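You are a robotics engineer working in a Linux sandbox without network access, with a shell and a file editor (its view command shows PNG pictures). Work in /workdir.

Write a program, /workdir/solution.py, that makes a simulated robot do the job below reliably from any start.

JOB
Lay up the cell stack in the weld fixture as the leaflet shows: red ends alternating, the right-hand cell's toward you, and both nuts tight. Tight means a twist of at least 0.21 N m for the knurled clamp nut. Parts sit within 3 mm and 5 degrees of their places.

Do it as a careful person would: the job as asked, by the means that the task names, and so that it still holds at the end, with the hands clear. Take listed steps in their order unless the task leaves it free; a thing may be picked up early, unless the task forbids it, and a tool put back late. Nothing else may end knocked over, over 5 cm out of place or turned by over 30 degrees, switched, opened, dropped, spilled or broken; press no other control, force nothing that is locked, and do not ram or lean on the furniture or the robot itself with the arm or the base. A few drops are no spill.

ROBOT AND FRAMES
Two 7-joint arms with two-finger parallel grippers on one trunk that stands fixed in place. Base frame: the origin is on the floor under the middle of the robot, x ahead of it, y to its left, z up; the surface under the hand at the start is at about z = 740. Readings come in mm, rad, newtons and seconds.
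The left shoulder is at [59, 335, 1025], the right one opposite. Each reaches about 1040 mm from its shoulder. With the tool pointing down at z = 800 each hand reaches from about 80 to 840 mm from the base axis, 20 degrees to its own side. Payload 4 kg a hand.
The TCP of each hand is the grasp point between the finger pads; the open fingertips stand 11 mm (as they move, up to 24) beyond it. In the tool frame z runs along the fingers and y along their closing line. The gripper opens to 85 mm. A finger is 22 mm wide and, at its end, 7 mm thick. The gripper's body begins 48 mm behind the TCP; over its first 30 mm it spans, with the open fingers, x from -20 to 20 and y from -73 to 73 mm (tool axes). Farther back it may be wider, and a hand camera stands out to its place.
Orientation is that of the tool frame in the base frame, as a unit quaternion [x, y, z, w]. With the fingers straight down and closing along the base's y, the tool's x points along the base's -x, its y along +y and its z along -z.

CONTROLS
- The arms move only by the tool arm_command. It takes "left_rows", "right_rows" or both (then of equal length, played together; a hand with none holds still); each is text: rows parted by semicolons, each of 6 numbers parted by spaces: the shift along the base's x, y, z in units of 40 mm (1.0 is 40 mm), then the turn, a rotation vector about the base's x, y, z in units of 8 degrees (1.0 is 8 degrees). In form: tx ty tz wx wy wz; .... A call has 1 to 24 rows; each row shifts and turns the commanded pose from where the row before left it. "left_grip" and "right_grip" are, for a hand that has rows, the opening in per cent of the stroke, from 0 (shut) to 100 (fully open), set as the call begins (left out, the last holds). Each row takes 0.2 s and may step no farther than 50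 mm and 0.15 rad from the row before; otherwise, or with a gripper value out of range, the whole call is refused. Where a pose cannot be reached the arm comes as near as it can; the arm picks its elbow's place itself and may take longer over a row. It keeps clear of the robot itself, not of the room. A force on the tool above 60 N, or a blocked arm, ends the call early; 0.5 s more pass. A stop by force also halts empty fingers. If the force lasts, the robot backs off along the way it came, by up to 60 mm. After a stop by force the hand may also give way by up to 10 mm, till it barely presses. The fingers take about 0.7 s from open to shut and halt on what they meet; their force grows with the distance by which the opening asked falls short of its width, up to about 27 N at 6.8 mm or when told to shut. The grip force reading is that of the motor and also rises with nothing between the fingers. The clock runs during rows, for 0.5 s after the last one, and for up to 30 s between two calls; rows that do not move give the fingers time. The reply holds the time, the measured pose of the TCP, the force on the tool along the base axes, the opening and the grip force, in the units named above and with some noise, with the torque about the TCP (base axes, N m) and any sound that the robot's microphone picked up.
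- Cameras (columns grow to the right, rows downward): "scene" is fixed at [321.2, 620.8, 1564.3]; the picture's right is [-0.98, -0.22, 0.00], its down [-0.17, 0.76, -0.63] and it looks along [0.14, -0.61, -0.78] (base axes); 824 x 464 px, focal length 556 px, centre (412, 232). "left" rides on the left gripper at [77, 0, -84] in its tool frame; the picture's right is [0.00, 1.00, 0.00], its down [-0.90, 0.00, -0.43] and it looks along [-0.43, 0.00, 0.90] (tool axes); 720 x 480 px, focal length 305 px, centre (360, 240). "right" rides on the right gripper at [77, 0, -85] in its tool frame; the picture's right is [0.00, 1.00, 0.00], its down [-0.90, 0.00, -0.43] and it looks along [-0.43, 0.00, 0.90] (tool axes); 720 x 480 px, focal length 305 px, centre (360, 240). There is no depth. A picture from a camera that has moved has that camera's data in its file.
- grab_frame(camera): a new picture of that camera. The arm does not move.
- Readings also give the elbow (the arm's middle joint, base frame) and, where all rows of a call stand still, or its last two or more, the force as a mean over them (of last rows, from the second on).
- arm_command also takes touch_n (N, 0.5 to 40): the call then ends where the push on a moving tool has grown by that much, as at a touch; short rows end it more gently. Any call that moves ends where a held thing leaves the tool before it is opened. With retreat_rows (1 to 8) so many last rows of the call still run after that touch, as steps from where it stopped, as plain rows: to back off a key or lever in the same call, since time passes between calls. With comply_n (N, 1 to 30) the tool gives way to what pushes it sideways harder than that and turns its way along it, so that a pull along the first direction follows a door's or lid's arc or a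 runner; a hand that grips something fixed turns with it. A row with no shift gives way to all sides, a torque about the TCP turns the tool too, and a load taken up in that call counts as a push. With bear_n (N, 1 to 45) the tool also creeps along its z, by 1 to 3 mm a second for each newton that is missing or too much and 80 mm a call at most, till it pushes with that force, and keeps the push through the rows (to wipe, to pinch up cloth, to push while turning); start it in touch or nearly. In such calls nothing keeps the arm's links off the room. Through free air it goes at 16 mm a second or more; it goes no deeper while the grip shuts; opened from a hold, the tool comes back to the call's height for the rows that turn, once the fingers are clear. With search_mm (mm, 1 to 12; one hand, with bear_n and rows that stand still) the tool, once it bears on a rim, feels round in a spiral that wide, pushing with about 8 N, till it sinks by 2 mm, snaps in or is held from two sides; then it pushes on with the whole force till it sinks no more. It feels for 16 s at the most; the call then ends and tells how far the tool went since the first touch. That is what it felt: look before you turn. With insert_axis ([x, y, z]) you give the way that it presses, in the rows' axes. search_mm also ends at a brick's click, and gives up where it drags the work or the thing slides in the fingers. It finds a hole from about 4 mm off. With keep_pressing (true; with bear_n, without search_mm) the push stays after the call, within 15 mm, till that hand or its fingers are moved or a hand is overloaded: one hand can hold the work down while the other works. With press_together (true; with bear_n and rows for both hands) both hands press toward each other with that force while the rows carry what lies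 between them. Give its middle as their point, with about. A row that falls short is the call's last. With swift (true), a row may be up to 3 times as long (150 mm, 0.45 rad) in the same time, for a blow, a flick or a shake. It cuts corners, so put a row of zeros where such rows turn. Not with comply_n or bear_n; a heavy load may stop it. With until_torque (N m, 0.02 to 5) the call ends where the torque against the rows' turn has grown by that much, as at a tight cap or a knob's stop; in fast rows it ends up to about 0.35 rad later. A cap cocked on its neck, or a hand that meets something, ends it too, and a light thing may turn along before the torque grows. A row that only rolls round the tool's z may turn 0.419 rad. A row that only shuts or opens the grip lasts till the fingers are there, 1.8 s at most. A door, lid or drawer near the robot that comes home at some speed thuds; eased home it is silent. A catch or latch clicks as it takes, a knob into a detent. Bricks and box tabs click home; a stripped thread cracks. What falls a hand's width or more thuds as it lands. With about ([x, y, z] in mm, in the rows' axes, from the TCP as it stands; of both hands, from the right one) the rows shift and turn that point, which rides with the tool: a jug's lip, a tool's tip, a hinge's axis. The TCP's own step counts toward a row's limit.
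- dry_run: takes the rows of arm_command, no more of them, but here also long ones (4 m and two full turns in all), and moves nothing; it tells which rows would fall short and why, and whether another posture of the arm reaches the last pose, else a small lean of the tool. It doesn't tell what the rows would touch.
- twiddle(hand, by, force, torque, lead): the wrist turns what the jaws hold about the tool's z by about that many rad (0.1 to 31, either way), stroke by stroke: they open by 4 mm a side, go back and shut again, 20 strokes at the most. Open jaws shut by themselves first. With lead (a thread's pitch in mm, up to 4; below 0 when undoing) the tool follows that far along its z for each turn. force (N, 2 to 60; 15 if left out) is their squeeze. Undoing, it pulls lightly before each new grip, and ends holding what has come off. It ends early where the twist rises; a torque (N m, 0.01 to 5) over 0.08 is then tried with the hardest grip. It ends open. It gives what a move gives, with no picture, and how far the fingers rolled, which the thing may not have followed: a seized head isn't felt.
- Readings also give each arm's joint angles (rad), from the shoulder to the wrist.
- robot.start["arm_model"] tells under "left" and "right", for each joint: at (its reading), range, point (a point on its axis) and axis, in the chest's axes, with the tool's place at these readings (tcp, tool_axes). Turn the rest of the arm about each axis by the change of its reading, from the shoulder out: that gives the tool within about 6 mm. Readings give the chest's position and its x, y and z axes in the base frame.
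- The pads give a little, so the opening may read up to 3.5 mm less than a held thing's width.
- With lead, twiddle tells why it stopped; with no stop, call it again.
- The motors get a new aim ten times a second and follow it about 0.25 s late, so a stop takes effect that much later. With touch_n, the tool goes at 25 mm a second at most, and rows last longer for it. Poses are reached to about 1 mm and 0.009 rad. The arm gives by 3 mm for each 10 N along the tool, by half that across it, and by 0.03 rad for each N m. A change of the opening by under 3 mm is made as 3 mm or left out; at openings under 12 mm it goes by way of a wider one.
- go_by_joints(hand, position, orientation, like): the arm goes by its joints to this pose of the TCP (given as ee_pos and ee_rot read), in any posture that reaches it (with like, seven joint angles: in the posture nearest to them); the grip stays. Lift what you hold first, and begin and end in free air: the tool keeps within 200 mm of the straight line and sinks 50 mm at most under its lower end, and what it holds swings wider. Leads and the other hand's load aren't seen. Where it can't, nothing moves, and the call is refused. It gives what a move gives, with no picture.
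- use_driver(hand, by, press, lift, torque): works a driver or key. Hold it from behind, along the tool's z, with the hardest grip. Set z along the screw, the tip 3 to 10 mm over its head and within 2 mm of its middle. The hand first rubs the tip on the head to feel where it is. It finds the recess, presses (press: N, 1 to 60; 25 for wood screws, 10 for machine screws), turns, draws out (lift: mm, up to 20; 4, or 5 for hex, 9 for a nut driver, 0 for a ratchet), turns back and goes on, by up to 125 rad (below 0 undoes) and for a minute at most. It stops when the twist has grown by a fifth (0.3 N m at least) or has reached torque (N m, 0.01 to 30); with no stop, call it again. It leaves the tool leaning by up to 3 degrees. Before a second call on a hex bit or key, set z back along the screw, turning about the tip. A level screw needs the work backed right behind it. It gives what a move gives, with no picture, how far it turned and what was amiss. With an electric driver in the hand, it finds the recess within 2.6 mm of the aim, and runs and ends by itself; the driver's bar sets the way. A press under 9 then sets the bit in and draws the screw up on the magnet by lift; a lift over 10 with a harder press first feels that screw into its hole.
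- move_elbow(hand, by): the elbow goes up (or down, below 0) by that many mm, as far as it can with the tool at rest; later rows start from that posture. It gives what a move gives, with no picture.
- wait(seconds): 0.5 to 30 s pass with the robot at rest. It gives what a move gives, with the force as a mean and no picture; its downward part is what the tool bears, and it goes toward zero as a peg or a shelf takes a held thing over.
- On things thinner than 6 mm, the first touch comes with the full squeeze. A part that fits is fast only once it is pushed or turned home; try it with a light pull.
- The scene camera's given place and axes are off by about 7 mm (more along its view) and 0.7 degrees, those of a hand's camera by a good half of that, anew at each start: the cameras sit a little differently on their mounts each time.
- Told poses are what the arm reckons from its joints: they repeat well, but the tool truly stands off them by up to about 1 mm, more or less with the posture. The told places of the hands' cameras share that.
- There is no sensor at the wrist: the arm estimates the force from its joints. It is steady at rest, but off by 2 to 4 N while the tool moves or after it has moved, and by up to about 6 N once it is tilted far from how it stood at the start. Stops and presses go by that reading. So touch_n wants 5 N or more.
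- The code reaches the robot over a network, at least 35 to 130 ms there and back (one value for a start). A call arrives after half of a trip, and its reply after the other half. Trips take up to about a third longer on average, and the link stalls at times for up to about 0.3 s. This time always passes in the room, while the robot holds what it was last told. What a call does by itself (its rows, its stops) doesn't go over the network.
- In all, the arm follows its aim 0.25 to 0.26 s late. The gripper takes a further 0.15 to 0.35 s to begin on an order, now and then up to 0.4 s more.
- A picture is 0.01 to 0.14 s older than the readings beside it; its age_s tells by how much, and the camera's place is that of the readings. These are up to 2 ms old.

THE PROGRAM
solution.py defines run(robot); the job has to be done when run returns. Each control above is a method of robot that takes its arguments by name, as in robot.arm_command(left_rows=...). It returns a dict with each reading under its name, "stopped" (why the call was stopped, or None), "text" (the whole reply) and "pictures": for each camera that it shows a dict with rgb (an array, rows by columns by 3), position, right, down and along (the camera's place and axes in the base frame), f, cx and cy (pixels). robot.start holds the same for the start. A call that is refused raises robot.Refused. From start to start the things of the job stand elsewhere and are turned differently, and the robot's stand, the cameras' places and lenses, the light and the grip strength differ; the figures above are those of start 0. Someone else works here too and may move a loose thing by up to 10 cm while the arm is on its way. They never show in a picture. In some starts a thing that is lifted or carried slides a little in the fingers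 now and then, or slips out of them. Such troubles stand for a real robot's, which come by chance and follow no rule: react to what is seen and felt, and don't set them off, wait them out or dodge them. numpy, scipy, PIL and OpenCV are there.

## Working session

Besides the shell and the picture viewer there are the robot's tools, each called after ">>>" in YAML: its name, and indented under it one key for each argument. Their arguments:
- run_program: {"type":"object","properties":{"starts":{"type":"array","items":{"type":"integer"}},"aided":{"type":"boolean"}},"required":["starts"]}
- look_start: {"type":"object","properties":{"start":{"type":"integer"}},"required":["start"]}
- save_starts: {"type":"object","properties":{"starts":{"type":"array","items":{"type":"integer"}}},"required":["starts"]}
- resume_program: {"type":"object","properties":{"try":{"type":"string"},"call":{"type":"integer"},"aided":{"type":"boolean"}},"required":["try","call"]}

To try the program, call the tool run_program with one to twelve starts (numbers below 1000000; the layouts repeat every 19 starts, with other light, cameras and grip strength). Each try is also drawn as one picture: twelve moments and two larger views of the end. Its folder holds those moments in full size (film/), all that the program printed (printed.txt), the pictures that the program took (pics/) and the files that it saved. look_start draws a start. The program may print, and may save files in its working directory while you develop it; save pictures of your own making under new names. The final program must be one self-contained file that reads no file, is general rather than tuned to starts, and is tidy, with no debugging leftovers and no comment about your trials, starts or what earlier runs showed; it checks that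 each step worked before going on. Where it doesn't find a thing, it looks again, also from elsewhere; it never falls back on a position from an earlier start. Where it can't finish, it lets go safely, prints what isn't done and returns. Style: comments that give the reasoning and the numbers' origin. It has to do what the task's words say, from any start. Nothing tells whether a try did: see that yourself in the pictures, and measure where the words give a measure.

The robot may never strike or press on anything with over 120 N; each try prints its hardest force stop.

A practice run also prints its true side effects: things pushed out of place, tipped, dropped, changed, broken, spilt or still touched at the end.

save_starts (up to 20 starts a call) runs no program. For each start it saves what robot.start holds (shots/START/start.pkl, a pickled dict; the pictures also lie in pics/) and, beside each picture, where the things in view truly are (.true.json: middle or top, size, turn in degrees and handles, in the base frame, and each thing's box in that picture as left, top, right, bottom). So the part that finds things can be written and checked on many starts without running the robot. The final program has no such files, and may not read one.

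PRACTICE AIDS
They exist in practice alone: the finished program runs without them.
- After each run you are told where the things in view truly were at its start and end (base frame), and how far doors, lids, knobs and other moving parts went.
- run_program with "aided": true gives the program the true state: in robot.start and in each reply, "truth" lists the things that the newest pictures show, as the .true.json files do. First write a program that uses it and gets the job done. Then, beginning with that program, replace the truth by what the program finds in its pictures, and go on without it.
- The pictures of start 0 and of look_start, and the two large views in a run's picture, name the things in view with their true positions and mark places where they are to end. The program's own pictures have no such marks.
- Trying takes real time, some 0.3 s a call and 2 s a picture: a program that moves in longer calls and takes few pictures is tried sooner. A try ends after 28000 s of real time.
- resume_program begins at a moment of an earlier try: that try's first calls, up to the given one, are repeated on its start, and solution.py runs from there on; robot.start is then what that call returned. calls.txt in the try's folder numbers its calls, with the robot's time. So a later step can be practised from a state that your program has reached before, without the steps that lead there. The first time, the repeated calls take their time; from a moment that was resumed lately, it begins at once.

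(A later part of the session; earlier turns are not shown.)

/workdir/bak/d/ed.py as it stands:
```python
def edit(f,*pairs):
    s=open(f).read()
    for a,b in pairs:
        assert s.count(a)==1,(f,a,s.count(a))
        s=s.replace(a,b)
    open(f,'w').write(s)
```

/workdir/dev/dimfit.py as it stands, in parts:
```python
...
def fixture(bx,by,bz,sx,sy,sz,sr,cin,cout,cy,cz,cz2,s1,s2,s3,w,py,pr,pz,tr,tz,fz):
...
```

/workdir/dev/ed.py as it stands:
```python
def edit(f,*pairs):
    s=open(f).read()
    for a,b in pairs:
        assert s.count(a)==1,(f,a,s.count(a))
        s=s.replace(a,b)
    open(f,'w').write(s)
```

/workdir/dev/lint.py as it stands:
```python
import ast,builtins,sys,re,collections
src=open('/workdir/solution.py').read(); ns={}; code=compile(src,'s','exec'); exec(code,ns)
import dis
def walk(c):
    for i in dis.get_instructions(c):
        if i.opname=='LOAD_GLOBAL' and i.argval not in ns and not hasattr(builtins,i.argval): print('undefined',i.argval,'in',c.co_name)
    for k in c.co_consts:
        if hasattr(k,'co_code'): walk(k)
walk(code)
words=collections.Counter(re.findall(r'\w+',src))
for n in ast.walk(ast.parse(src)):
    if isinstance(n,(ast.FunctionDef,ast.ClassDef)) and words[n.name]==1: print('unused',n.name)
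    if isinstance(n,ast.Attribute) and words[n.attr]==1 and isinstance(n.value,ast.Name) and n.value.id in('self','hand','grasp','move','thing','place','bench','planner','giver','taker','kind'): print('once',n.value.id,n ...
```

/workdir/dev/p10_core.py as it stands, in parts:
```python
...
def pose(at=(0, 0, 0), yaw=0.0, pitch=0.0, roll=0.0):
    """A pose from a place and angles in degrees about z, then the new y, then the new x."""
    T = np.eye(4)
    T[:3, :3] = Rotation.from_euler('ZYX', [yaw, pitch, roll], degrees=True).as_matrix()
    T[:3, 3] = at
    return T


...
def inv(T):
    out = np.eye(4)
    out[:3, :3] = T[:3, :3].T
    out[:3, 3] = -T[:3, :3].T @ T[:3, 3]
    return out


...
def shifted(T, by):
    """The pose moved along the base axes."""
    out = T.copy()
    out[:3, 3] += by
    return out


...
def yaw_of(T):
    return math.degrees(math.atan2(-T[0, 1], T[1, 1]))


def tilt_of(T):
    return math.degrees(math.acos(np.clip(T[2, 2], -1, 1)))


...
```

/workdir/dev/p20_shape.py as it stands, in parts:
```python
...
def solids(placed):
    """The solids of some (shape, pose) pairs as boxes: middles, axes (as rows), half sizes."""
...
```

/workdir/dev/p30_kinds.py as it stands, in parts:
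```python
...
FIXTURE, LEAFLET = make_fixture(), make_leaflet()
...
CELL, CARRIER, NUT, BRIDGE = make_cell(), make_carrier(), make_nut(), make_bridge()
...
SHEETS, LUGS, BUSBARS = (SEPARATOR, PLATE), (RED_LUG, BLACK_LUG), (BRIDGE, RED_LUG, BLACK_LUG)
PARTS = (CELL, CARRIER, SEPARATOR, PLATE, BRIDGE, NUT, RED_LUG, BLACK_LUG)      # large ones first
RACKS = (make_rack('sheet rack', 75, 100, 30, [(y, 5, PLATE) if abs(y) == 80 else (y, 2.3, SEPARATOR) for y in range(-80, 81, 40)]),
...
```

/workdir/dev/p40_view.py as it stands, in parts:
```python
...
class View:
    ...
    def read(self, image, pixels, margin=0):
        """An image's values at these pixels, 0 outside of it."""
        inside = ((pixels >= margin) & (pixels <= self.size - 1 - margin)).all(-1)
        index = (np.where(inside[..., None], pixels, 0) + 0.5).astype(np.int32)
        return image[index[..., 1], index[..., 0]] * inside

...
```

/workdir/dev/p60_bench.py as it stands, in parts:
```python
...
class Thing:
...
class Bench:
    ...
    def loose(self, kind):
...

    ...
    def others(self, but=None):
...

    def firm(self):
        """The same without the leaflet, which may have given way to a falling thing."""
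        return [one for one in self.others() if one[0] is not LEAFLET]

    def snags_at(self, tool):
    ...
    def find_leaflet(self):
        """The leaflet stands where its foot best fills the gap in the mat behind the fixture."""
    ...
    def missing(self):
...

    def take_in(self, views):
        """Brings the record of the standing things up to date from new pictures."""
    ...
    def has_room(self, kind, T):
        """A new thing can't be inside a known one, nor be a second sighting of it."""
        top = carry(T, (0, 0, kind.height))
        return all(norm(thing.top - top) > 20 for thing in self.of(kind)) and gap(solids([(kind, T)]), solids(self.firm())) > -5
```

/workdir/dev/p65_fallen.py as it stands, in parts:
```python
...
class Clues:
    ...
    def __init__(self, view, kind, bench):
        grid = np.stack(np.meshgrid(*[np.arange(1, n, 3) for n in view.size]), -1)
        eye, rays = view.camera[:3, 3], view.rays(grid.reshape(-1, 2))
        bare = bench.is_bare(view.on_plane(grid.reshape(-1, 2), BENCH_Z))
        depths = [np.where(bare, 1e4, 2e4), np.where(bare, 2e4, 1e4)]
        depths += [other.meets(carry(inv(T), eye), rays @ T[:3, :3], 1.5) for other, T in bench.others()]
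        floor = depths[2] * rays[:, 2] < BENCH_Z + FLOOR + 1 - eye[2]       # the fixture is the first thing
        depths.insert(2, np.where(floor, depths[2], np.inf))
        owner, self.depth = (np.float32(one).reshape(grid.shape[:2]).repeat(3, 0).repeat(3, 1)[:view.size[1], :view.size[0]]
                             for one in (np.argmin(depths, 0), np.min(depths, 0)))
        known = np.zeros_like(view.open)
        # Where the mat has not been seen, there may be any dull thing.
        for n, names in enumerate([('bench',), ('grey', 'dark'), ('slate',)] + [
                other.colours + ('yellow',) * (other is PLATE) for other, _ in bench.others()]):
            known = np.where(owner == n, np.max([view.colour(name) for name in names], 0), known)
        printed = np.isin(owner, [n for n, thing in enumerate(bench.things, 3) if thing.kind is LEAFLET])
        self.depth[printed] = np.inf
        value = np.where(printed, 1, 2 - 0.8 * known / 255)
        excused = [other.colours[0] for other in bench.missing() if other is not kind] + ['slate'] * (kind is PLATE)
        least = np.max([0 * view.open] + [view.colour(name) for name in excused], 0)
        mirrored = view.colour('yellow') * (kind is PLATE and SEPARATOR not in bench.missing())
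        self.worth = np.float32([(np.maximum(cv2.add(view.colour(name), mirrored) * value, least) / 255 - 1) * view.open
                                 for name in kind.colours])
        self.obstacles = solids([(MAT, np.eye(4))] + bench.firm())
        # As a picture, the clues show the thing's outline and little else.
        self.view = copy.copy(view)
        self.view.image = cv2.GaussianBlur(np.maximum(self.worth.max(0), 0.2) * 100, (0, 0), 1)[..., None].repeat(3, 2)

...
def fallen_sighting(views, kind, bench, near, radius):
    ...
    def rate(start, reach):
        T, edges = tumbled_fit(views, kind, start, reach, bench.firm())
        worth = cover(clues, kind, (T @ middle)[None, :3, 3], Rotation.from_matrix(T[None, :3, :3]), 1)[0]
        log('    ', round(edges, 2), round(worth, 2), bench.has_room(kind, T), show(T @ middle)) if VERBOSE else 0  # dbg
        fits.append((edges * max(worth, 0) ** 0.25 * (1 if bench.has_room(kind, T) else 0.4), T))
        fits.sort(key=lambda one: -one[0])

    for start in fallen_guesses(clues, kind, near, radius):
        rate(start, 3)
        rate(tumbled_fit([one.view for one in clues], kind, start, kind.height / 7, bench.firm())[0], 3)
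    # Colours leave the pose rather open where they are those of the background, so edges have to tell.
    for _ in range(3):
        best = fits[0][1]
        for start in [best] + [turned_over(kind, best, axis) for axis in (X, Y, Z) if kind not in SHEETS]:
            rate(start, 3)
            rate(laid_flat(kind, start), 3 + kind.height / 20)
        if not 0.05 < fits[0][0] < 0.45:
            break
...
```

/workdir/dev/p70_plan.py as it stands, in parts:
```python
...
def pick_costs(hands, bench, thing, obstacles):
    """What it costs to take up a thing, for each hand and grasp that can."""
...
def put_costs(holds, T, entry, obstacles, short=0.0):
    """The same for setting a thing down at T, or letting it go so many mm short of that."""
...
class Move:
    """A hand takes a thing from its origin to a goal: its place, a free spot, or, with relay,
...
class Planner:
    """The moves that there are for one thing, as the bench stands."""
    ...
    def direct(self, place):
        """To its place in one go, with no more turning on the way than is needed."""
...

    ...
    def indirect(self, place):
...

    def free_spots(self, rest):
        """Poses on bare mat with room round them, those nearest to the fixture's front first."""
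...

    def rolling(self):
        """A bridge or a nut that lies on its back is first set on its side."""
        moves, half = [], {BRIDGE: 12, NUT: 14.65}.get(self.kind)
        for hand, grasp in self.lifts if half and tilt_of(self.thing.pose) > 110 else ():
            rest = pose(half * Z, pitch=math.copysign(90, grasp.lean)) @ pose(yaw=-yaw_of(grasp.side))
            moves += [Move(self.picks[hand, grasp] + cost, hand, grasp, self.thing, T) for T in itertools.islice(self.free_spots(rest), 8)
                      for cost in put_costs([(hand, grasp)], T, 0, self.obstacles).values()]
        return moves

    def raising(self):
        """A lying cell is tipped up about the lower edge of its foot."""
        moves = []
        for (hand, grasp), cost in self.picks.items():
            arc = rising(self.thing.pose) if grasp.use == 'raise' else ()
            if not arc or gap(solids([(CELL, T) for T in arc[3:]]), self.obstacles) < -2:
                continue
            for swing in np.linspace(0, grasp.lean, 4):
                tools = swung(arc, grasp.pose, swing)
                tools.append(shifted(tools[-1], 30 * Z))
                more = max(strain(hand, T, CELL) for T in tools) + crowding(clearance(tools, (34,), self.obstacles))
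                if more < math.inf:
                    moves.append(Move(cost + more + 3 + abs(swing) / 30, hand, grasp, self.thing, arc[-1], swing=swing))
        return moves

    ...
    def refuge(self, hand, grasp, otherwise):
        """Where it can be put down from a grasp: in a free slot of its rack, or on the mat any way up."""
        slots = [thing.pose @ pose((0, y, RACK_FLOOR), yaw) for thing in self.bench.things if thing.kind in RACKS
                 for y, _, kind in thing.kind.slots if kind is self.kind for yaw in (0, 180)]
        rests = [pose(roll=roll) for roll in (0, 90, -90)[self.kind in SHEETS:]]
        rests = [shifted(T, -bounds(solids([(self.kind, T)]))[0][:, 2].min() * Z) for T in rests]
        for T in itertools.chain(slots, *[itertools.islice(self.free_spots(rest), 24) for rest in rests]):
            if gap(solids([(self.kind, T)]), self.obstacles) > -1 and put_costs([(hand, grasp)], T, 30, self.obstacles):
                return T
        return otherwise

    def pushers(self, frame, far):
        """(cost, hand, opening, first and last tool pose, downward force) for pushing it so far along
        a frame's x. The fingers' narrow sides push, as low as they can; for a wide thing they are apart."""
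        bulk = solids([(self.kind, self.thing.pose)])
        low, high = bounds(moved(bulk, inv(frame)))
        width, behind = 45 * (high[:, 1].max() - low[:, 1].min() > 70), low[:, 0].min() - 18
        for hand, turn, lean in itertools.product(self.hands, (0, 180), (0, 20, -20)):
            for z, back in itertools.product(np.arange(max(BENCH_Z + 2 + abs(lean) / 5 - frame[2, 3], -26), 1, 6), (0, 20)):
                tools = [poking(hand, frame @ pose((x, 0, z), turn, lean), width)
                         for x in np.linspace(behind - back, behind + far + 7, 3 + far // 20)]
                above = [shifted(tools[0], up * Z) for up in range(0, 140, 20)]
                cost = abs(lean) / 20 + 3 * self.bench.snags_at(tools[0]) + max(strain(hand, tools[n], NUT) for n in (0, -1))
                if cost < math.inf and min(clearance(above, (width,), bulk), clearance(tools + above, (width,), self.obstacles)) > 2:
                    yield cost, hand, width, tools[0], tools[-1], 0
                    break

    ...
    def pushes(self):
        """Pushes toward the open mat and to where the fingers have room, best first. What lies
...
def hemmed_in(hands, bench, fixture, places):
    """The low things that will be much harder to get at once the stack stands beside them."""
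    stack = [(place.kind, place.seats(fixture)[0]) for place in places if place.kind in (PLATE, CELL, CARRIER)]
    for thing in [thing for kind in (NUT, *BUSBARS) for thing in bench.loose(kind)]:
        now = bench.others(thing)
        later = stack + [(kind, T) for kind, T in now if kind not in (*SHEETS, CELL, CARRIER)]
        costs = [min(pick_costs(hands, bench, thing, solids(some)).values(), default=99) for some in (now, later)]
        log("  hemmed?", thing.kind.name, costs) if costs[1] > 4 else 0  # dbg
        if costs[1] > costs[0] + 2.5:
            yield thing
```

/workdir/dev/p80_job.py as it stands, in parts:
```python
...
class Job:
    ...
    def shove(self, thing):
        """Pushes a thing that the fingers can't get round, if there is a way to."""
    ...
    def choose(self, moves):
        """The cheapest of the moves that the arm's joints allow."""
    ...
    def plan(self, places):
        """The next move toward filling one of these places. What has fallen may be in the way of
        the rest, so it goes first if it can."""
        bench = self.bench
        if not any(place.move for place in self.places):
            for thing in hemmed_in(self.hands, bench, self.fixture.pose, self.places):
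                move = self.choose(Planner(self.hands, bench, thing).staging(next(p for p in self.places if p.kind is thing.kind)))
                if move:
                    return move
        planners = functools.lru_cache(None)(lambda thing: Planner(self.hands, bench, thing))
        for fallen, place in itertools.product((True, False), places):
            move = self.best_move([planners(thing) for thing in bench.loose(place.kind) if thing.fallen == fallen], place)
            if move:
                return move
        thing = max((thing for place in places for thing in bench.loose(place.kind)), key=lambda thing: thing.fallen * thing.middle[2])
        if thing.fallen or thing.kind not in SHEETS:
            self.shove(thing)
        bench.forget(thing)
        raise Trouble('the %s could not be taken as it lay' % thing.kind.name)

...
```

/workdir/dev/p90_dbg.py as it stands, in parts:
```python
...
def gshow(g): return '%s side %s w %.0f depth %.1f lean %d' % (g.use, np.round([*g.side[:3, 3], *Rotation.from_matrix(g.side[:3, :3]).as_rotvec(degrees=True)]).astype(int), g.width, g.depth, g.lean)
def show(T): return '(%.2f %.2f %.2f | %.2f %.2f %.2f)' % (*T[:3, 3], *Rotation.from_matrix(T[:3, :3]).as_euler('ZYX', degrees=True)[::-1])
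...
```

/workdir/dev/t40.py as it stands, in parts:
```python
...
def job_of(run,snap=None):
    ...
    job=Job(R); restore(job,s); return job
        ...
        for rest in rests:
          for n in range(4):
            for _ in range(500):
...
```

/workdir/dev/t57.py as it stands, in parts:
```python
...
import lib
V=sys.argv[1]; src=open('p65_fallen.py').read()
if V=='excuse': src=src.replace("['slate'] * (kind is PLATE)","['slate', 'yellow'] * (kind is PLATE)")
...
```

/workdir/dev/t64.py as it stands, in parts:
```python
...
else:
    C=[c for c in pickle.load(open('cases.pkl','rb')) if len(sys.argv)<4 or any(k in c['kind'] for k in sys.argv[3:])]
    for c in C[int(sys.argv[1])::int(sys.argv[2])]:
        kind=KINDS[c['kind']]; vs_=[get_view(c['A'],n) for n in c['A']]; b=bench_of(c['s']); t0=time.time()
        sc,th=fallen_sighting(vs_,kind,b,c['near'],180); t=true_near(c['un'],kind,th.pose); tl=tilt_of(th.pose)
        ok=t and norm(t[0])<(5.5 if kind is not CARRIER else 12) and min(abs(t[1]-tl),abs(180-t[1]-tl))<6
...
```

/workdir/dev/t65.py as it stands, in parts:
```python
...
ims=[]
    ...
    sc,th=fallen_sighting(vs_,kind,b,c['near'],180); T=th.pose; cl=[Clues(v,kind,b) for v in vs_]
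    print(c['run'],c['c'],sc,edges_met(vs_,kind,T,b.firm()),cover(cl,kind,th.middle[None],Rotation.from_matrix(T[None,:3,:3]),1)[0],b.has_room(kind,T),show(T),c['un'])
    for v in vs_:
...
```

View /workdir/v/m.png

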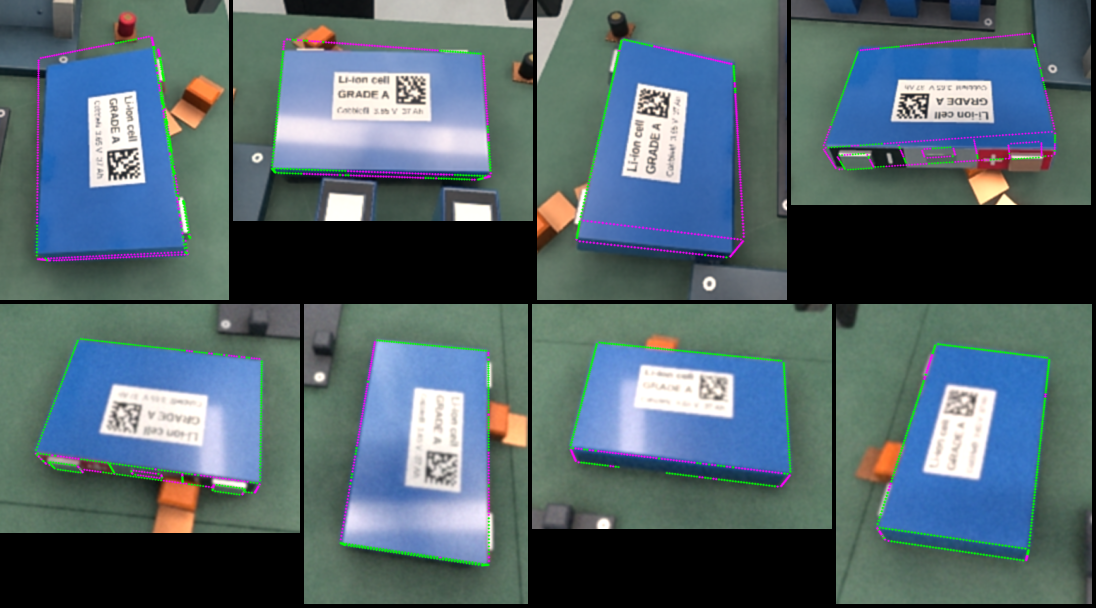

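```bash
cd /workdir/dev; cat > /tmp/e.py <<'E'
from ed import edit
edit('p60_bench.py',
('''    def firm(self):
        """The same without the leaflet, which may have given way to a falling thing."""
        return [one for one in self.others() if one[0] is not LEAFLET]
''','''    def firm(self, kind):
        """The things that will not have given way when one of this kind fell on them."""
        return [(thing.kind, thing.pose) for thing in self.things
                if thing.kind is not LEAFLET and not (thing.loose and thing.kind in SMALL and kind not in SMALL)]
'''),("solids(self.firm())","solids(self.firm(kind))"))
edit('p65_fallen.py',("+ bench.firm())","+ bench.firm(kind))"),("reach, bench.firm())","reach, bench.firm(kind))"),("/ 7, bench.firm())","/ 7, bench.firm(kind))"))
edit('p30_kinds.py',("PARTS = (CELL,","SMALL = (NUT, *BUSBARS)\nPARTS = (CELL,"))
edit('p70_plan.py',("for kind in (NUT, *BUSBARS) for","for kind in SMALL for"))
edit('t64.py',("t0=time.time()\n","t0=time.time(); b.take_in(vs_); b.find_leaflet()\n        if kind not in b.missing(): print(kind.name,'standing',c['run'],c['c']); continue\n"),
("any(k in c['kind'] for k in sys.argv[3:])","any(k in '%s %s:%d'%(c['kind'],c['run'],c['c']) for k in sys.argv[3:])"))
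E
PYTHONPATH=. python3 /tmp/e.py; sed -i 's/b.firm()/b.firm(kind)/g' t65.py; export OMP_NUM_THREADS=1 OPENBLAS_NUM_THREADS=1; K="023_start14 023_start16:4 030_start45 028_start116:232 023_start0:59 028_start112:132"; python3 t64.py 0 2 $K > /tmp/f0.txt 2>&1 & python3 t64.py 1 2 $K > /tmp/f1.txt 2>&1; wait; grep -hv "^\[" /tmp/f0.txt /tmp/f1.txt | cut -c1-150
```

```text
separator OK  023_start0:59 old 0.31 new 0.32  23s
cell      OK  023_start14:306 old 0.26 new 0.38  21s
cell      OK  023_start16:433 old 0.0 new 0.33  27s
cell      neg 023_start16:486 old 0.0 new 0.00  6s
pressure  OK  028_start116:232 old 0.2 new 0.21  25s
cell      BAD 030_start45:235 old 0.28 new 0.31 (array([857.,  82., 753.]), 91, [853.0, 82.0, 753.0], 90) 18s
cell      OK  023_start14:297 old 0.21 new 0.38  33s
cell      OK  023_start16:416 old 0.3 new 0.37  21s
cell      OK  023_start16:466 old 0.0 new 0.36  17s
separator OK  028_start112:132 old 0.37 new 0.38  15s
cell      neg 030_start45:226 old 0.16 new 0.00  8s
cell      BAD 030_start45:382 old 0.14 new 0.31 (array([858.,  83., 752.]), 90, [853.0, 82.0, 753.0], 90) 18s
```

```bash
cd /workdir/dev; cat > t66.py <<'E'
from t40 import *
job=job_of('030_start46',495); F=job.fixture.pose; rng=np.random.default_rng(1)
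def show_moves(thing):
    p=Planner(job.hands,job.bench,thing); place=next(q for q in job.places if q.kind is thing.kind and not q.move); t=time.time()
    ms=p.direct(place)+p.indirect(place); m=min(ms,key=lambda m:m.cost,default=None)
    print(thing.kind.name,show(inv(F)@thing.pose),len(p.picks),len(ms),'%.0fs'%(time.time()-t),m and (m.hand.side,round(m.cost,1),gshow(m.grasp),show(inv(F)@m.goal)))
    if not m:
        P=p.pushes(); print('  pushes',len(P),[(round(c,1),h.side,w,f,(b-a)[:3,3].round()) for c,h,w,a,b,f in P[:2]])
    return m
for kind,P in ((NUT,(687.8,72.6,755)),(NUT,(500,-100,755)),(NUT,(800,-160,755)),(BRIDGE,(500,-100,760))):
    thing=job.bench.loose(kind)[0]; old=thing.pose; thing.pose=pose(P,17,roll=180)
    for n in range(3):
        m=show_moves(thing)
        if not m or m.place: break
        thing.pose=m.goal
    thing.pose=old
E
python3 t66.py; cat mkresume.py | head -30
```

```text
clamp nut (39.79 136.94 15.00 | 180.00 0.00 16.95) 2 0 0s None
  pushes 0 []
clamp nut (-148.15 -35.50 15.00 | 180.00 0.00 16.95) 0 0 0s None
  pushes 0 []
clamp nut (151.80 -95.75 15.00 | 180.00 0.00 16.95) 5 0 0s None
  pushes 1 [(np.float64(19.1), 'right', np.int64(0), 0, array([42., 13., -0.]))]
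bridge busbar (-148.15 -35.50 20.00 | 180.00 0.00 16.95) 18 0 1s None
  pushes 66 [(np.float64(1.0), 'right', np.int64(0), 0, array([ 0., 87.,  0.])), (np.float64(1.1), 'left', np.int64(0), 0, array([ 0., 87.,  0.]))]
# python3 mkresume.py run call [extra] -> builds solution.py that continues from that snapshot
import sys,pickle,base64,zlib,os,subprocess
name,call=sys.argv[1],int(sys.argv[2]); snapf=f'/workdir/runs/{name}/snaps.pkl'
if os.path.exists(snapf):
    S=pickle.load(open(snapf,'rb'))
    if call not in S: print('have',list(S)); sys.exit(1)
    s=S[call]
else:
    from replay import *
    job,_,ns=replay(name,call); s=state_of(job); pickle.dump({call:s},open(snapf,'wb'))
blob=base64.b64encode(zlib.compress(pickle.dumps(s))).decode()
open('resume_extra.py','w').write(f'''
import base64, zlib
_init = Job.__init__
def _resumed(job, robot):
    _init(job, robot); restore(job, pickle.loads(zlib.decompress(base64.b64decode("{blob}"))))
Job.__init__ = _resumed
''')
subprocess.run(['python3','build.py','resume_extra.py',*sys.argv[3:]])
```

```bash
cd /workdir/dev; cat > /tmp/e.py <<'E'
from ed import edit
edit('p70_plan.py',
("""        rests = [pose(roll=roll) for roll in (0, 90, -90)[self.kind in SHEETS:]]""",
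 """        rests = [pose(roll=roll) for roll in ((90, -90) if self.kind in SHEETS else (0, 180) if self.kind is NUT else (0, 90, -90, 180))]"""),
("""    def pushers(self""", '''    def clearing(self):
        """Out of a tight spot in which it can't be held as it should be, to be taken anew."""
        holds = sorted(self.lifts, key=self.lifts.get)[:6 * self.thing.fallen]
        return [Move(self.lifts[hold], *hold, self.thing, T) for hold in holds for T in [self.refuge(*hold, None)] if T is not None]

    def pushers(self'''))
edit('p80_job.py',
("""        if thing.fallen or thing.kind not in SHEETS:
            self.shove(thing)""", """        move = self.choose(planners(thing).clearing())
        if move:
            return move
        if thing.fallen or thing.kind not in SHEETS:
            self.shove(thing)"""))
edit('t66.py',("ms=p.direct(place)+p.indirect(place);","ms=p.direct(place)+p.indirect(place) or p.clearing();"),("(NUT,(500,-100,755)),",""),("range(3)","range(4)"),("(BRIDGE,(500,-100,760))","(BRIDGE,(420,-100,760))"))
E
PYTHONPATH=. python3 /tmp/e.py; python3 t66.py
```

```text
clamp nut (39.79 136.94 15.00 | 180.00 0.00 16.95) 2 2 0s ('left', np.float64(2.0), 'lift side [ -2   3   6 156 -90   0] w 30 depth 7.5 lean -42', '(-220.00 20.00 15.00 | 180.00 0.00 -0.05)')
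clamp nut (-220.00 20.00 15.00 | 180.00 0.00 -0.05) 184 6 8s ('left', np.float64(0.0), 'lift side [  3   1   6 174  47   0] w 30 depth 7.5 lean 6', '(-220.00 20.00 15.00 | 180.00 0.00 -0.05)')
clamp nut (-220.00 20.00 15.00 | 180.00 0.00 -0.05) 184 6 4s ('left', np.float64(0.0), 'lift side [  3   1   6 174  47   0] w 30 depth 7.5 lean 6', '(-220.00 20.00 15.00 | 180.00 0.00 -0.05)')
clamp nut (-220.00 20.00 15.00 | 180.00 0.00 -0.05) 184 6 4s ('left', np.float64(0.0), 'lift side [  3   1   6 174  47   0] w 30 depth 7.5 lean 6', '(-220.00 20.00 15.00 | 180.00 0.00 -0.05)')
clamp nut (151.80 -95.75 15.00 | 180.00 0.00 16.95) 5 5 0s ('right', np.float64(1.8), 'lift side [  3   0   6   0 180   0] w 30 depth 7.5 lean -18', '(-220.00 20.00 15.00 | 180.00 0.00 -0.05)')
clamp nut (-220.00 20.00 15.00 | 180.00 0.00 -0.05) 184 6 4s ('left', np.float64(0.0), 'lift side [  3   1   6 174  47   0] w 30 depth 7.5 lean 6', '(-220.00 20.00 15.00 | 180.00 0.00 -0.05)')
clamp nut (-220.00 20.00 15.00 | 180.00 0.00 -0.05) 184 6 4s ('left', np.float64(0.0), 'lift side [  3   1   6 174  47   0] w 30 depth 7.5 lean 6', '(-220.00 20.00 15.00 | 180.00 0.00 -0.05)')
clamp nut (-220.00 20.00 15.00 | 180.00 0.00 -0.05) 184 6 4s ('left', np.float64(0.0), 'lift side [  3   1   6 174  47   0] w 30 depth 7.5 lean 6', '(-220.00 20.00 15.00 | 180.00 0.00 -0.05)')
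bridge busbar (-228.15 -35.43 20.00 | 180.00 0.00 16.95) 29 6 2s ('right', np.float64(0.0), 'lift side [  0   0   0 180   0   0] w 52 depth 12.0 lean 0', '(-220.00 0.00 17.80 | 180.00 0.00 -0.05)')
bridge busbar (-220.00 0.00 17.80 | 180.00 0.00 -0.05) 28 6 2s ('right', np.float64(0.0), 'lift side [  0   0   0 180   0   0] w 52 depth 12.0 lean -12', '(-220.00 0.00 17.80 | 180.00 0.00 -0.05)')
bridge busbar (-220.00 0.00 17.80 | 180.00 0.00 -0.05) 28 6 2s ('right', np.float64(0.0), 'lift side [  0   0   0 180   0   0] w 52 depth 12.0 lean -12', '(-220.00 0.00 17.80 | 180.00 0.00 -0.05)')
bridge busbar (-220.00 0.00 17.80 | 180.00 0.00 -0.05) 28 6 1s ('right', np.float64(0.0), 'lift side [  0   0   0 180   0   0] w 52 depth 12.0 lean -12', '(-220.00 0.00 17.80 | 180.00 0.00 -0.05)')
```

```bash
cd /workdir/dev; cat > /tmp/e.py <<'E'
from ed import edit
edit('p70_plan.py',
("""            rest = pose(half * Z, pitch=math.copysign(90, grasp.lean)) @ pose(yaw=-yaw_of(grasp.side))
""","""            rest = pose(half * Z, pitch=math.copysign(90, grasp.lean)) @ inv(shifted(grasp.side, -grasp.side[:3, 3]))
"""),
("""        for hand, grasp in self.lifts if half and tilt_of(self.thing.pose) > 110 else ():
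""","""        # The lean is shared between taking and setting down, so the hand is never much lower than 45 degrees.
        holds = sorted(self.lifts, key=lambda hold: self.lifts[hold] + abs(abs(hold[1].lean) - 45) / 5)
        for hand, grasp in holds[:16] if half and tilt_of(self.thing.pose) > 110 else ():
"""))
E
PYTHONPATH=. python3 /tmp/e.py; python3 t66.py
```

```text
clamp nut (39.79 136.94 15.00 | 180.00 0.00 16.95) 2 5 0s ('left', np.float64(2.3), 'lift side [ -2   3   6 156 -90   0] w 30 depth 7.5 lean -42', '(-220.00 20.00 14.65 | -90.00 -30.00 -90.05)')
clamp nut (-220.00 20.00 14.65 | -90.00 -30.00 -90.05) 9 5 1s ('left', np.float64(0.4), 'lift side [ -2   3   6 156 -90   0] w 30 depth 7.5 lean -54', '(-220.00 20.00 15.00 | 180.00 0.00 -0.05)')
clamp nut (-220.00 20.00 15.00 | 180.00 0.00 -0.05) 184 44 1s ('left', np.float64(0.6), 'lift side [  3   0   6 180   0   0] w 30 depth 7.5 lean 42', '(-220.00 20.00 14.65 | 0.00 90.00 -90.05)')
clamp nut (-220.00 20.00 14.65 | 0.00 90.00 -90.05) 19 119 7s ('right', np.float64(8.7), 'place side [ 0  0 16  0  0  0] w 30 depth 11.5 lean 24', '(-220.00 20.00 0.00 | 0.00 0.00 -0.05)')
clamp nut (151.80 -95.75 15.00 | 180.00 0.00 16.95) 5 5 1s ('right', np.float64(1.8), 'lift side [  3   0   6   0 180   0] w 30 depth 7.5 lean -18', '(-220.00 20.00 15.00 | 180.00 0.00 -0.05)')
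clamp nut (-220.00 20.00 15.00 | 180.00 0.00 -0.05) 184 44 1s ('left', np.float64(0.6), 'lift side [  3   0   6 180   0   0] w 30 depth 7.5 lean 42', '(-220.00 20.00 14.65 | 0.00 90.00 -90.05)')
clamp nut (-220.00 20.00 14.65 | 0.00 90.00 -90.05) 19 119 4s ('right', np.float64(8.7), 'place side [ 0  0 16  0  0  0] w 30 depth 11.5 lean 24', '(-220.00 20.00 0.00 | 0.00 0.00 -0.05)')
clamp nut (-220.00 20.00 0.00 | 0.00 0.00 -0.05) 344 3474 7s ('left', 1.3, 'place side [  0   0  16   0   0 -30] w 30 depth 11.5 lean 0', '(-200.00 -60.00 0.00 | 0.00 0.00 -0.05)')
bridge busbar (-228.15 -35.43 20.00 | 180.00 0.00 16.95) 29 25 1s ('right', np.float64(0.3), 'lift side [  0   0   0 180   0   0] w 52 depth 12.0 lean 24', '(-220.00 0.00 12.00 | 0.00 90.00 -0.05)')
bridge busbar (-220.00 0.00 12.00 | 0.00 90.00 -0.05) 7 6 1s ('left', np.float64(0.5), 'lift side [  0   0   0   0 180   0] w 52 depth 12.0 lean -48', '(-220.00 0.00 17.80 | 180.00 0.00 -0.05)')
bridge busbar (-220.00 0.00 17.80 | 180.00 0.00 -0.05) 28 23 1s ('right', np.float64(0.3), 'lift side [  0   0   0 180   0   0] w 52 depth 12.0 lean 24', '(-220.00 0.00 12.00 | 0.00 90.00 -0.05)')
bridge busbar (-220.00 0.00 12.00 | 0.00 90.00 -0.05) 7 6 1s ('left', np.float64(0.5), 'lift side [  0   0   0   0 180   0] w 52 depth 12.0 lean -48', '(-220.00 0.00 17.80 | 180.00 0.00 -0.05)')/workdir/dev/t66.py:13: UserWarning: Gimbal lock detected. Setting third angle to zero since it is not possible to uniquely determine all angles.
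  m=show_moves(thing)
```

```bash
cd /workdir/dev; cat > /tmp/e.py <<'E'
import re
s=open('p70_plan.py').read()
a=s.index("    def rolling(self):"); b=s.index("    def raising(self):")
s=s[:a]+'''    def rolling(self):
        """A bridge or a nut that lies on its back is first set on its side, with its top toward a hand."""
        moves, half = [], {BRIDGE: 12, NUT: 14.65}.get(self.kind)
        if not half or tilt_of(self.thing.pose) < 110:
            return moves
        for side in (pose(half * Z, pitch=90), pose(half * Z, pitch=-90)):
            for T in itertools.islice(self.free_spots(side), 8):
                again = pick_costs(self.hands, self.bench, Thing(self.kind, T), self.obstacles)
                rest = min((cost for (_, grasp), cost in again.items() if grasp.use == 'place'), default=math.inf)
                for hand, grasp in self.lifts if rest < math.inf else ():
                    # A nut can be set down at any turn: that at which the fingers are level.
                    goal = T @ pose(yaw=-yaw_of(grasp.side) * (self.kind is NUT))
                    moves += [Move(self.lifts[hand, grasp] + cost + rest + abs(abs(grasp.lean) - 45) / 10, hand, grasp, self.thing, goal)
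                              for cost in put_costs([(hand, grasp)], goal, 0, self.obstacles).values()]
        return moves

'''+s[b:]
open('p70_plan.py','w').write(s)
E
PYTHONPATH=. python3 /tmp/e.py; grep -n "def yaw_of" -A3 p10*.py; python3 t66.py 2>&1 | grep -v -i "warn\|m=show"
```

```text
56:def yaw_of(T):
57-    return math.degrees(math.atan2(-T[0, 1], T[1, 1]))
58-
59-
clamp nut (39.79 136.94 15.00 | 180.00 0.00 16.95) 2 2 4s ('left', np.float64(2.0), 'lift side [ -2   3   6 156 -90   0] w 30 depth 7.5 lean -42', '(-220.00 20.00 15.00 | 180.00 0.00 -0.05)')
clamp nut (-220.00 20.00 15.00 | 180.00 0.00 -0.05) 184 120 3s ('right', np.float64(8.2), 'lift side [  0  -3   6 127 127   0] w 30 depth 7.5 lean -42', '(-220.00 20.00 14.65 | 90.00 0.00 179.95)')
clamp nut (-220.00 20.00 14.65 | 90.00 0.00 179.95) 22 133 3s ('left', np.float64(8.6), 'place side [  0   0  16   0   0 -90] w 30 depth 11.5 lean 30', '(-220.00 20.00 0.00 | 0.00 0.00 89.95)')
clamp nut (-220.00 20.00 0.00 | 0.00 0.00 89.95) 344 3050 5s ('left', 1.4, 'place side [  0   0  16   0   0 -30] w 30 depth 11.5 lean 0', '(-200.00 -60.00 0.00 | 0.00 0.00 -0.05)')
clamp nut (151.80 -95.75 15.00 | 180.00 0.00 16.95) 5 5 3s ('right', np.float64(1.8), 'lift side [  3   0   6   0 180   0] w 30 depth 7.5 lean -18', '(-220.00 20.00 15.00 | 180.00 0.00 -0.05)')
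clamp nut (-220.00 20.00 15.00 | 180.00 0.00 -0.05) 184 120 3s ('right', np.float64(8.2), 'lift side [  0  -3   6 127 127   0] w 30 depth 7.5 lean -42', '(-220.00 20.00 14.65 | 90.00 0.00 179.95)')
clamp nut (-220.00 20.00 14.65 | 90.00 0.00 179.95) 22 133 3s ('left', np.float64(8.6), 'place side [  0   0  16   0   0 -90] w 30 depth 11.5 lean 30', '(-220.00 20.00 0.00 | 0.00 0.00 89.95)')
clamp nut (-220.00 20.00 0.00 | 0.00 0.00 89.95) 344 3050 5s ('left', 1.4, 'place side [  0   0  16   0   0 -30] w 30 depth 11.5 lean 0', '(-200.00 -60.00 0.00 | 0.00 0.00 -0.05)')
bridge busbar (-228.15 -35.43 20.00 | 180.00 0.00 16.95) 29 18 2s ('right', np.float64(9.2), 'lift side [  0   0   0 180   0   0] w 52 depth 12.0 lean 48', '(-180.00 20.00 12.00 | 0.00 90.00 89.95)')
bridge busbar (-180.00 20.00 12.00 | 0.00 90.00 89.95) 14 101 3s ('left', np.float64(10.3), 'place side [ 0  0 20  0  0  0] w 16 depth 12.5 lean 36', '(55.00 30.33 108.80 | 0.00 0.00 0.00)')
```

```bash
cd /workdir/dev; sed -n 60,83p p90_dbg.py | cut -c1-260; python3 mkresume.py 030_start46 510; python3 lint.py
```

```text
    return dict(things=[(t.kind.name, t.pose, t.loose) for t in things], bare=np.packbits(job.bench.bare),
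                hands=[(h.errors, h.told_error, h.far_x, h.aim) for h in job.hands], busy=job.hands.index(job.busy),
                places=[things.index(p.move.thing) if p.move else None for p in job.places], call=CALLS[0], lost={k.name: v for k, v in job.bench.lost.items()})
def snapshot(job):
    if type(job.robot.robot).__name__ != 'Replay' and not job.busy.load:
        SNAPS[CALLS[0]] = state_of(job); pickle.dump(SNAPS, open('snaps.pkl', 'wb'))
SNAPS = {}
def restore(job, s):
    kinds = {k.name: k for k in (*PARTS, *RACKS, FIXTURE, LEAFLET)}
    for name, T, loose, *_ in s['things']:
        job.bench.things.append(Thing(kinds[name], T, loose))
    job.bench.bare = np.unpackbits(s['bare'])[:job.bench.bare.size].reshape(job.bench.bare.shape).astype(bool)
    for h, v in zip(job.hands, s['hands']): h.errors, h.told_error, h.far_x, h.aim = v
    job.busy, job.fixture = job.hands[s['busy']], job.bench.of(FIXTURE)[0]
    for p, i in zip(job.places, s['places']):
        if i is not None:
            t = job.bench.things[i]; h = job.hands[0]; g = min(GRASPS[p.kind], key=lambda g: g.cost + strain(h, t.pose @ g.pose, p.kind))
            p.move = Move(0, h, g, t, shifted(min(p.seats(job.fixture.pose), key=lambda T: norm(turn_of(inv(T) @ t.pose))), p.thread * Z), p)
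    for t in [t for t in job.bench.things if t.fallen]: job.bench.forget(t)
    for r, at in zip(RACKS, ((45.6, -260.2, 0), (35.4, 270, 0))):
        if not job.bench.of(r): job.bench.things.append(Thing(r, job.fixture.pose @ pose(at), False))
    job.bench.lost.update({kinds[k]: v if isinstance(v, list) else [v] for k, v in s.get('lost', {}).items() if len(v)})
    job.survey = lambda: None
VERBOSE = False
2579 lines
unused run
unused __getattr__
```

>>> resume_program:
  try: "030_start46"
  call: 510
  aided: true

```text
start 46: the program ran to its end; ended at 5068 s after 1157 calls; force stops 0; side effects: none; picture: runs/032_start46/film.png
truly, at the start (base frame, mm): prismatic cell middle [877.0, 253.0, 787.0], turned 88.0 degrees; prismatic cell middle [682.0, 234.0, 793.0], turned -90.0 degrees; prismatic cell middle [682.0, 176.0, 793.0], turned -90.0 degrees; prismatic cell middle [682.0, 118.0, 793.0], turned -90.0 degrees; pressure plate middle [692.0, -245.0, 788.0], turned -90.0 degrees; pressure plate middle [692.0, -405.0, 788.0], turned -90.0 degrees; insulating separator middle [692.0, -283.0, 786.0], turned -90.0 degrees; insulating separator middle [692.0, -326.0, 786.0], turned -90.0 degrees; insulating separator middle [692.0, -363.0, 786.0], turned -90.0 degrees; busbar carrier middle [501.0, -356.0, 753.0], turned 87.0 degrees; bridge busbar middle [486.0, 121.0, 750.0], turned 39.0 degrees; bridge busbar middle [768.0, 57.0, 750.0], turned -110.0 degrees; bridge busbar middle [489.0, -81.0, 750.0], turned -24.0 degrees; black pole lug middle [546.0, 97.0, 751.0], turned 38.0 degrees; red pole lug middle [427.0, 181.0, 751.0], turned -84.0 degrees; knurled clamp nut middle [476.0, 48.0, 748.0], turned -4.0 degrees
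truly, at the end (base frame, mm): prismatic cell middle [648.0, -19.0, 801.0], turned -90.0 degrees; prismatic cell middle [647.0, -50.0, 801.0], turned 89.0 degrees; prismatic cell middle [646.0, -110.0, 801.0], turned 90.0 degrees; prismatic cell middle [647.0, -80.0, 801.0], turned -90.0 degrees; pressure plate middle [647.0, -1.0, 796.0], turned -90.0 degrees; pressure plate middle [647.0, -128.0, 796.0], turned -90.0 degrees; insulating separator middle [647.0, -65.0, 794.0], turned -90.0 degrees; insulating separator middle [648.0, -34.0, 794.0], turned -90.0 degrees; insulating separator middle [647.0, -95.0, 794.0], turned -90.0 degrees; busbar carrier middle [647.0, -65.0, 858.0], turned -90.0 degrees; bridge busbar middle [703.0, -35.0, 859.0], turned 90.0 degrees; bridge busbar middle [819.0, -150.0, 751.0], turned 88.0 degrees; bridge busbar middle [702.0, -95.0, 859.0], turned -90.0 degrees; black pole lug middle [593.0, -19.0, 860.0], turned 90.0 degrees; red pole lug middle [593.0, -110.0, 860.0], turned -90.0 degrees; knurled clamp nut middle [647.0, 31.0, 862.0], turned -108.0 degrees
Trouble: the bridge busbar could not be taken as it lay
Trouble: the bridge busbar could not be taken as it lay
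Trouble: the bridge busbar could not be taken as it lay
Trouble: the bridge busbar could not be taken as it lay
Trouble: the bridge busbar could not be taken as it lay
Trouble: the bridge busbar could not be taken as it lay
Trouble: the bridge busbar could not be taken as it lay
Trouble: the bridge busbar could not be taken as it lay
Trouble: the bridge busbar could not be taken as it lay
Trouble: the bridge busbar could not be taken as it lay
Trouble: the bridge busbar could not be taken as it lay
Trouble: the bridge busbar could not be taken as it lay
Trouble: the bridge busbar could not be taken as it lay
Trouble: the bridge busbar could not be taken as it lay
Trouble: the bridge busbar could not be taken as it lay
Trouble: no bridge busbar was found
Giving up: a step could not be finished
Not in place: near bridge
```

```bash
cd /workdir/dev; grep -E "STAGE|RESCUE|TROUBLE|SHOVE|shoved|sighting|ADOPT|set down|gripped|FORGET" ../runs/032_start46/log.txt | cut -c1-215 | head -60
```

```text
[8 943s]   sighting clamp nut [687.76  72.43 740.  ] 0.56 (687.92 72.46 754.24 | 179.86 0.33 151.49) TRUTH [([476.0, 48.0, 748.0], 0, -4.0)]
[17 971s]   gripped 29.9 42.7 [-1.1  0.1  1.5] (-0.10 -0.09 0.08 | -0.26 -0.17 0.00)
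[44 1206s] STAGE clamp nut RESCUE  left cost 13.1 lift side [  -2   -3    6   90 -156    0] w 30 depth 7.5 lean 30 (687.92 72.46 754.24 | 179.86 0.33 151.49) -> (428.10 -44.56 754.65 | 90.00 -30.00 -0.00)
[51 1226s]   gripped 29.3 41.6 [-0.1 -1.7 -1.5] (0.22 -0.13 0.28 | 0.33 -0.09 -0.04)
[60 1246s]   set down (0.92 0.51 -0.00 | -0.17 -0.07 0.08) [0.5 0.  2.2]
[73 1275s]   sighting clamp nut [428.1  -52.31 740.  ] 0.34 (429.29 -45.20 753.66 | -90.21 -83.10 179.58) TRUTH [([647.0, 31.0, 862.0], 0, -108.0)]
[75 1292s] STAGE clamp nut RESCUE  right cost 12.3 place side [  0   0  16   0   0 180] w 30 depth 11.5 lean 36 (429.29 -45.20 753.66 | -90.21 -83.10 179.58) -> (468.09 -24.53 740.00 | 0.00 0.00 90.00)
[81 1303s]   gripped 29.6 41.8 [-0.8  0.1 -1.7] (0.50 -0.04 -0.79 | 0.07 -0.15 0.28)
[89 1319s]   set down (0.15 0.20 0.14 | -0.24 0.26 -0.08) [-0.8 -0.3  5.1]
[101 1336s]   gripped 29.6 42.0 [-1.3  1.3 -0.9] (-0.67 0.43 0.41 | -0.10 0.06 0.16)
[135 1592s]   sighting bridge busbar [725.03  35.23 740.  ] 0.18 (840.25 -26.10 748.96 | -75.54 27.55 94.92) TRUTH (array([ 1.5 ,  0.78, -0.17]), 140, 98.0)
[144 1635s]   sighting bridge busbar [830.5  -25.78 740.  ] 0.42 (834.48 -30.34 757.85 | -140.54 1.19 10.29) TRUTH (array([-1.18, -0.88,  0.87]), 140, 98.0)
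[154 1666s]   gripped 15.9 41.9 [-0.3  1.6  1.9] (0.28 0.02 -0.23 | -0.01 0.32 0.09)
[180 1710s]   gripped 15.9 42.1 [-0.5  0.5  2.3] (0.01 0.07 0.49 | -0.09 0.10 -0.18)
[207 1750s]   gripped 15.9 41.9 [ 0.7  2.  -0.5] (-0.42 0.19 -0.32 | -0.32 0.00 0.32)
[235 1787s]   gripped 15.9 41.6 [0.  0.9 0.5] (0.08 0.12 0.15 | 0.08 0.13 -0.31)
[255 1809s] SHOVE bridge busbar right 22.3 0 0 [824.64   7.29 770.04   9.39 -21.   -90.  ] [825.54 -38.84 770.5    7.21 -18.66 -90.  ]
[259 1836s]   shoved None [825.54 -38.84 770.5    7.21 -18.66 -90.  ] [-1.8  3.  -0.2]
[261 1841s] TROUBLE the bridge busbar could not be taken as it lay
[270 1864s]   sighting bridge busbar [833.9  -69.55 740.  ] 0.4 (831.50 -70.16 758.13 | 140.87 -1.33 -177.77) TRUTH (array([-1.08, -1.14,  0.62]), 140, 91.0)
[270 1864s] TROUBLE the bridge busbar could not be taken as it lay
[279 1910s]   sighting bridge busbar [831.08 -63.86 740.  ] 0.4 (831.37 -70.32 758.13 | -141.00 1.68 2.70) TRUTH (array([-0.85, -0.96,  0.64]), 140, 91.0)
[279 1910s] TROUBLE the bridge busbar could not be taken as it lay
[288 1965s]   sighting bridge busbar [830.85 -64.04 740.  ] 0.2 (837.49 -61.19 762.46 | 47.33 4.37 -88.21) TRUTH (array([ -0.16,  -3.07, -18.22]), 140, 91.0)
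[297 2015s]   sighting bridge busbar [830.16 -61.93 740.  ] 0.4 (831.39 -70.33 757.99 | -140.61 1.29 2.50) TRUTH (array([-0.94, -1.  ,  0.74]), 140, 91.0)
[297 2015s] TROUBLE the bridge busbar could not be taken as it lay
[306 2070s]   sighting bridge busbar [830.94 -64.   740.  ] 0.2 (837.70 -61.36 762.70 | 47.10 2.42 -88.49) TRUTH (array([ -0.38,  -3.16, -18.5 ]), 140, 91.0)
[315 2111s]   sighting bridge busbar [830.38 -61.84 740.  ] 0.19 (839.45 -61.33 761.98 | -58.84 -5.81 87.98) TRUTH (array([ -0.88,  -3.45, -16.13]), 140, 91.0)
[348 2210s]   sighting bridge busbar [826. -64. 740.] 0.18 (838.36 -64.76 762.79 | -47.27 5.22 87.73) TRUTH (array([ -1.05,  -1.15, -18.55]), 140, 91.0)
[357 2249s]   sighting bridge busbar [831.05 -63.85 740.  ] 0.18 (838.28 -61.85 760.32 | -47.62 5.49 98.22) TRUTH (array([ -0.88,  -2.74, -16.03]), 140, 91.0)
[367 2300s]   sighting bridge busbar [670. 672. 740.] 0.28 (849.90 815.18 772.64 | 122.35 -9.80 104.89) TRUTH [([703.0, -35.0, 859.0], 0, 90.0), ([830.0, -65.0, 751.0], 140, 91.0), ([702.0, -95.0, 859.0], 0, -90.0)]
[376 2341s]   sighting bridge busbar [857.83 818.23 740.  ] 0.22 (1001.53 950.11 780.02 | -151.05 -52.48 -0.01) TRUTH [([703.0, -35.0, 859.0], 0, 90.0), ([830.0, -65.0, 751.0], 140, 91.0), ([702.0, -95.0, 859.0], 0,
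[388 2396s]   sighting bridge busbar [ 150. -700.  740.] 0.09 (283.09 -647.39 759.32 | -153.70 11.87 -89.08) TRUTH [([703.0, -35.0, 859.0], 0, 90.0), ([830.0, -65.0, 751.0], 140, 91.0), ([702.0, -95.0, 859.0], 0, -9
[419 2482s]   sighting bridge busbar [826. -72. 740.] 0.18 (839.81 -60.17 754.56 | 49.97 -9.71 -61.01) TRUTH (array([-2.59, -2.07, -9.9 ]), 140, 91.0)
[428 2527s]   sighting bridge busbar [832.59 -62.93 740.  ] 0.41 (831.76 -70.09 757.65 | -140.77 1.18 2.62) TRUTH (array([-1.31, -1.22,  1.09]), 140, 91.0)
[428 2527s] TROUBLE the bridge busbar could not be taken as it lay
[437 2581s]   sighting bridge busbar [831.31 -63.78 740.  ] 0.18 (838.77 -67.49 746.05 | -13.34 -52.72 -8.46) TRUTH (array([-1.45, -0.93, -0.94]), 140, 91.0)
[446 2621s]   sighting bridge busbar [831.45 -64.07 740.  ] 0.18 (839.60 -61.63 755.90 | 53.84 -4.59 -77.18) TRUTH (array([ -1.62,  -2.04, -10.79]), 140, 91.0)
[479 2719s]   sighting bridge busbar [822. -64. 740.] 0.2 (843.70 -65.79 739.09 | 4.62 -34.66 -28.63) TRUTH (array([-8.33, -1.22,  3.71]), 140, 91.0)
[488 2755s]   sighting bridge busbar [838.33 -63.78 740.  ] 0.18 (838.21 -61.53 760.99 | 44.85 -5.19 -79.72) TRUTH (array([ -1.15,  -2.84, -17.05]), 140, 91.0)
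[498 2795s]   sighting bridge busbar [670. 672. 740.] 0.23 (866.06 823.71 763.52 | 131.64 -19.97 128.41) TRUTH [([703.0, -35.0, 859.0], 0, 90.0), ([830.0, -65.0, 751.0], 140, 91.0), ([702.0, -95.0, 859.0], 0, -90.0)
[507 2828s]   sighting bridge busbar [870.51 830.13 740.  ] 0.2 (995.77 951.92 787.10 | -136.72 -53.13 -2.05) TRUTH [([703.0, -35.0, 859.0], 0, 90.0), ([830.0, -65.0, 751.0], 140, 91.0), ([702.0, -95.0, 859.0], 0, -
[519 2874s]   sighting bridge busbar [ 150. -700.  740.] 0.05 (325.76 -804.94 860.08 | 120.95 -8.55 45.10) TRUTH [([703.0, -35.0, 859.0], 0, 90.0), ([830.0, -65.0, 751.0], 140, 91.0), ([702.0, -95.0, 859.0], 0, -90.
[550 2947s]   sighting bridge busbar [830. -68. 740.] 0.19 (838.18 -65.94 758.74 | -50.30 12.58 91.10) TRUTH (array([ -0.46,  -0.3 , -13.98]), 140, 91.0)
[559 2983s]   sighting bridge busbar [830.46 -64.7  740.  ] 0.4 (831.74 -70.17 757.99 | 140.69 -1.32 -177.42) TRUTH (array([-1.27, -1.15,  0.74]), 140, 91.0)
[561 3006s] SHOVE bridge busbar right 21.6 0 0 [823.66 -33.   770.5    7.35 -18.6  -90.  ] [824.63 -79.21 770.9    5.39 -16.12 -90.  ]
[565 3020s]   shoved None [824.63 -79.21 770.9    5.39 -16.12 -90.  ] [-3.   1.6 -1.3]
[567 3024s] TROUBLE the bridge busbar could not be taken as it lay
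[576 3047s]   sighting bridge busbar [ 831.86 -110.83  740.  ] 0.2 (833.12 -103.76 763.03 | 47.05 6.37 -91.86) TRUTH (array([ -1.78,  -2.72, -18.8 ]), 140, 90.0)
[585 3084s]   sighting bridge busbar [ 825.78 -104.28  740.  ] 0.42 (825.82 -113.02 757.92 | 140.66 -1.59 -179.45) TRUTH (array([-1.54, -0.31,  0.81]), 140, 90.0)
[586 3084s] SHOVE bridge busbar right 18.0 0 0 [819.3  -75.41 765.02   5.17 -15.14 -90.  ] [ 819.96 -121.84  765.23    3.78  -13.48  -90.  ]
[590 3116s]   shoved None [ 819.96 -121.84  765.23    3.78  -13.48  -90.  ] [-2.   1.4 -0.2]
[592 3121s] TROUBLE the bridge busbar could not be taken as it lay
[601 3144s]   sighting bridge busbar [ 827.39 -153.45  740.  ] 0.21 (827.62 -146.34 762.50 | -46.69 -4.30 87.95) TRUTH (array([ -1.33,  -3.4 , -18.34]), 140, 88.0)
[610 3180s]   sighting bridge busbar [ 820.33 -146.6   740.  ] 0.23 (828.31 -147.07 758.61 | 49.44 9.21 -100.30) TRUTH (array([ -1.64,  -3.27, -14.03]), 140, 88.0)
[643 3264s]   sighting bridge busbar [ 818. -148.  740.] 0.18 (831.02 -151.03 751.50 | 60.70 -33.35 -90.43) TRUTH (array([-3.32, -1.73, -4.59]), 140, 88.0)
[652 3298s]   sighting bridge busbar [ 822.32 -148.27  740.  ] 0.19 (827.95 -154.17 744.79 | -64.98 32.83 92.46) TRUTH (array([0.21, 2.27, 2.66]), 140, 88.0)
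[662 3338s]   sighting bridge busbar [670. 672. 740.] 0.27 (855.29 817.88 775.49 | 121.69 -9.94 105.59) TRUTH [([703.0, -35.0, 859.0], 0, 90.0), ([819.0, -150.0, 751.0], 140, 88.0), ([702.0, -95.0, 859.0], 0, -90.0)
[671 3372s]   sighting bridge busbar [863.25 821.04 740.  ] 0.16 (911.87 983.25 793.60 | 135.41 -23.10 131.77) TRUTH [([703.0, -35.0, 859.0], 0, 90.0), ([819.0, -150.0, 751.0], 140, 88.0), ([702.0, -95.0, 859.0], 0,
[683 3417s]   sighting bridge busbar [ 150. -700.  740.] 0.04 (324.04 -792.33 859.21 | -116.66 -35.29 -107.71) TRUTH [([703.0, -35.0, 859.0], 0, 90.0), ([819.0, -150.0, 751.0], 140, 88.0), ([702.0, -95.0, 859.0], 0,
```

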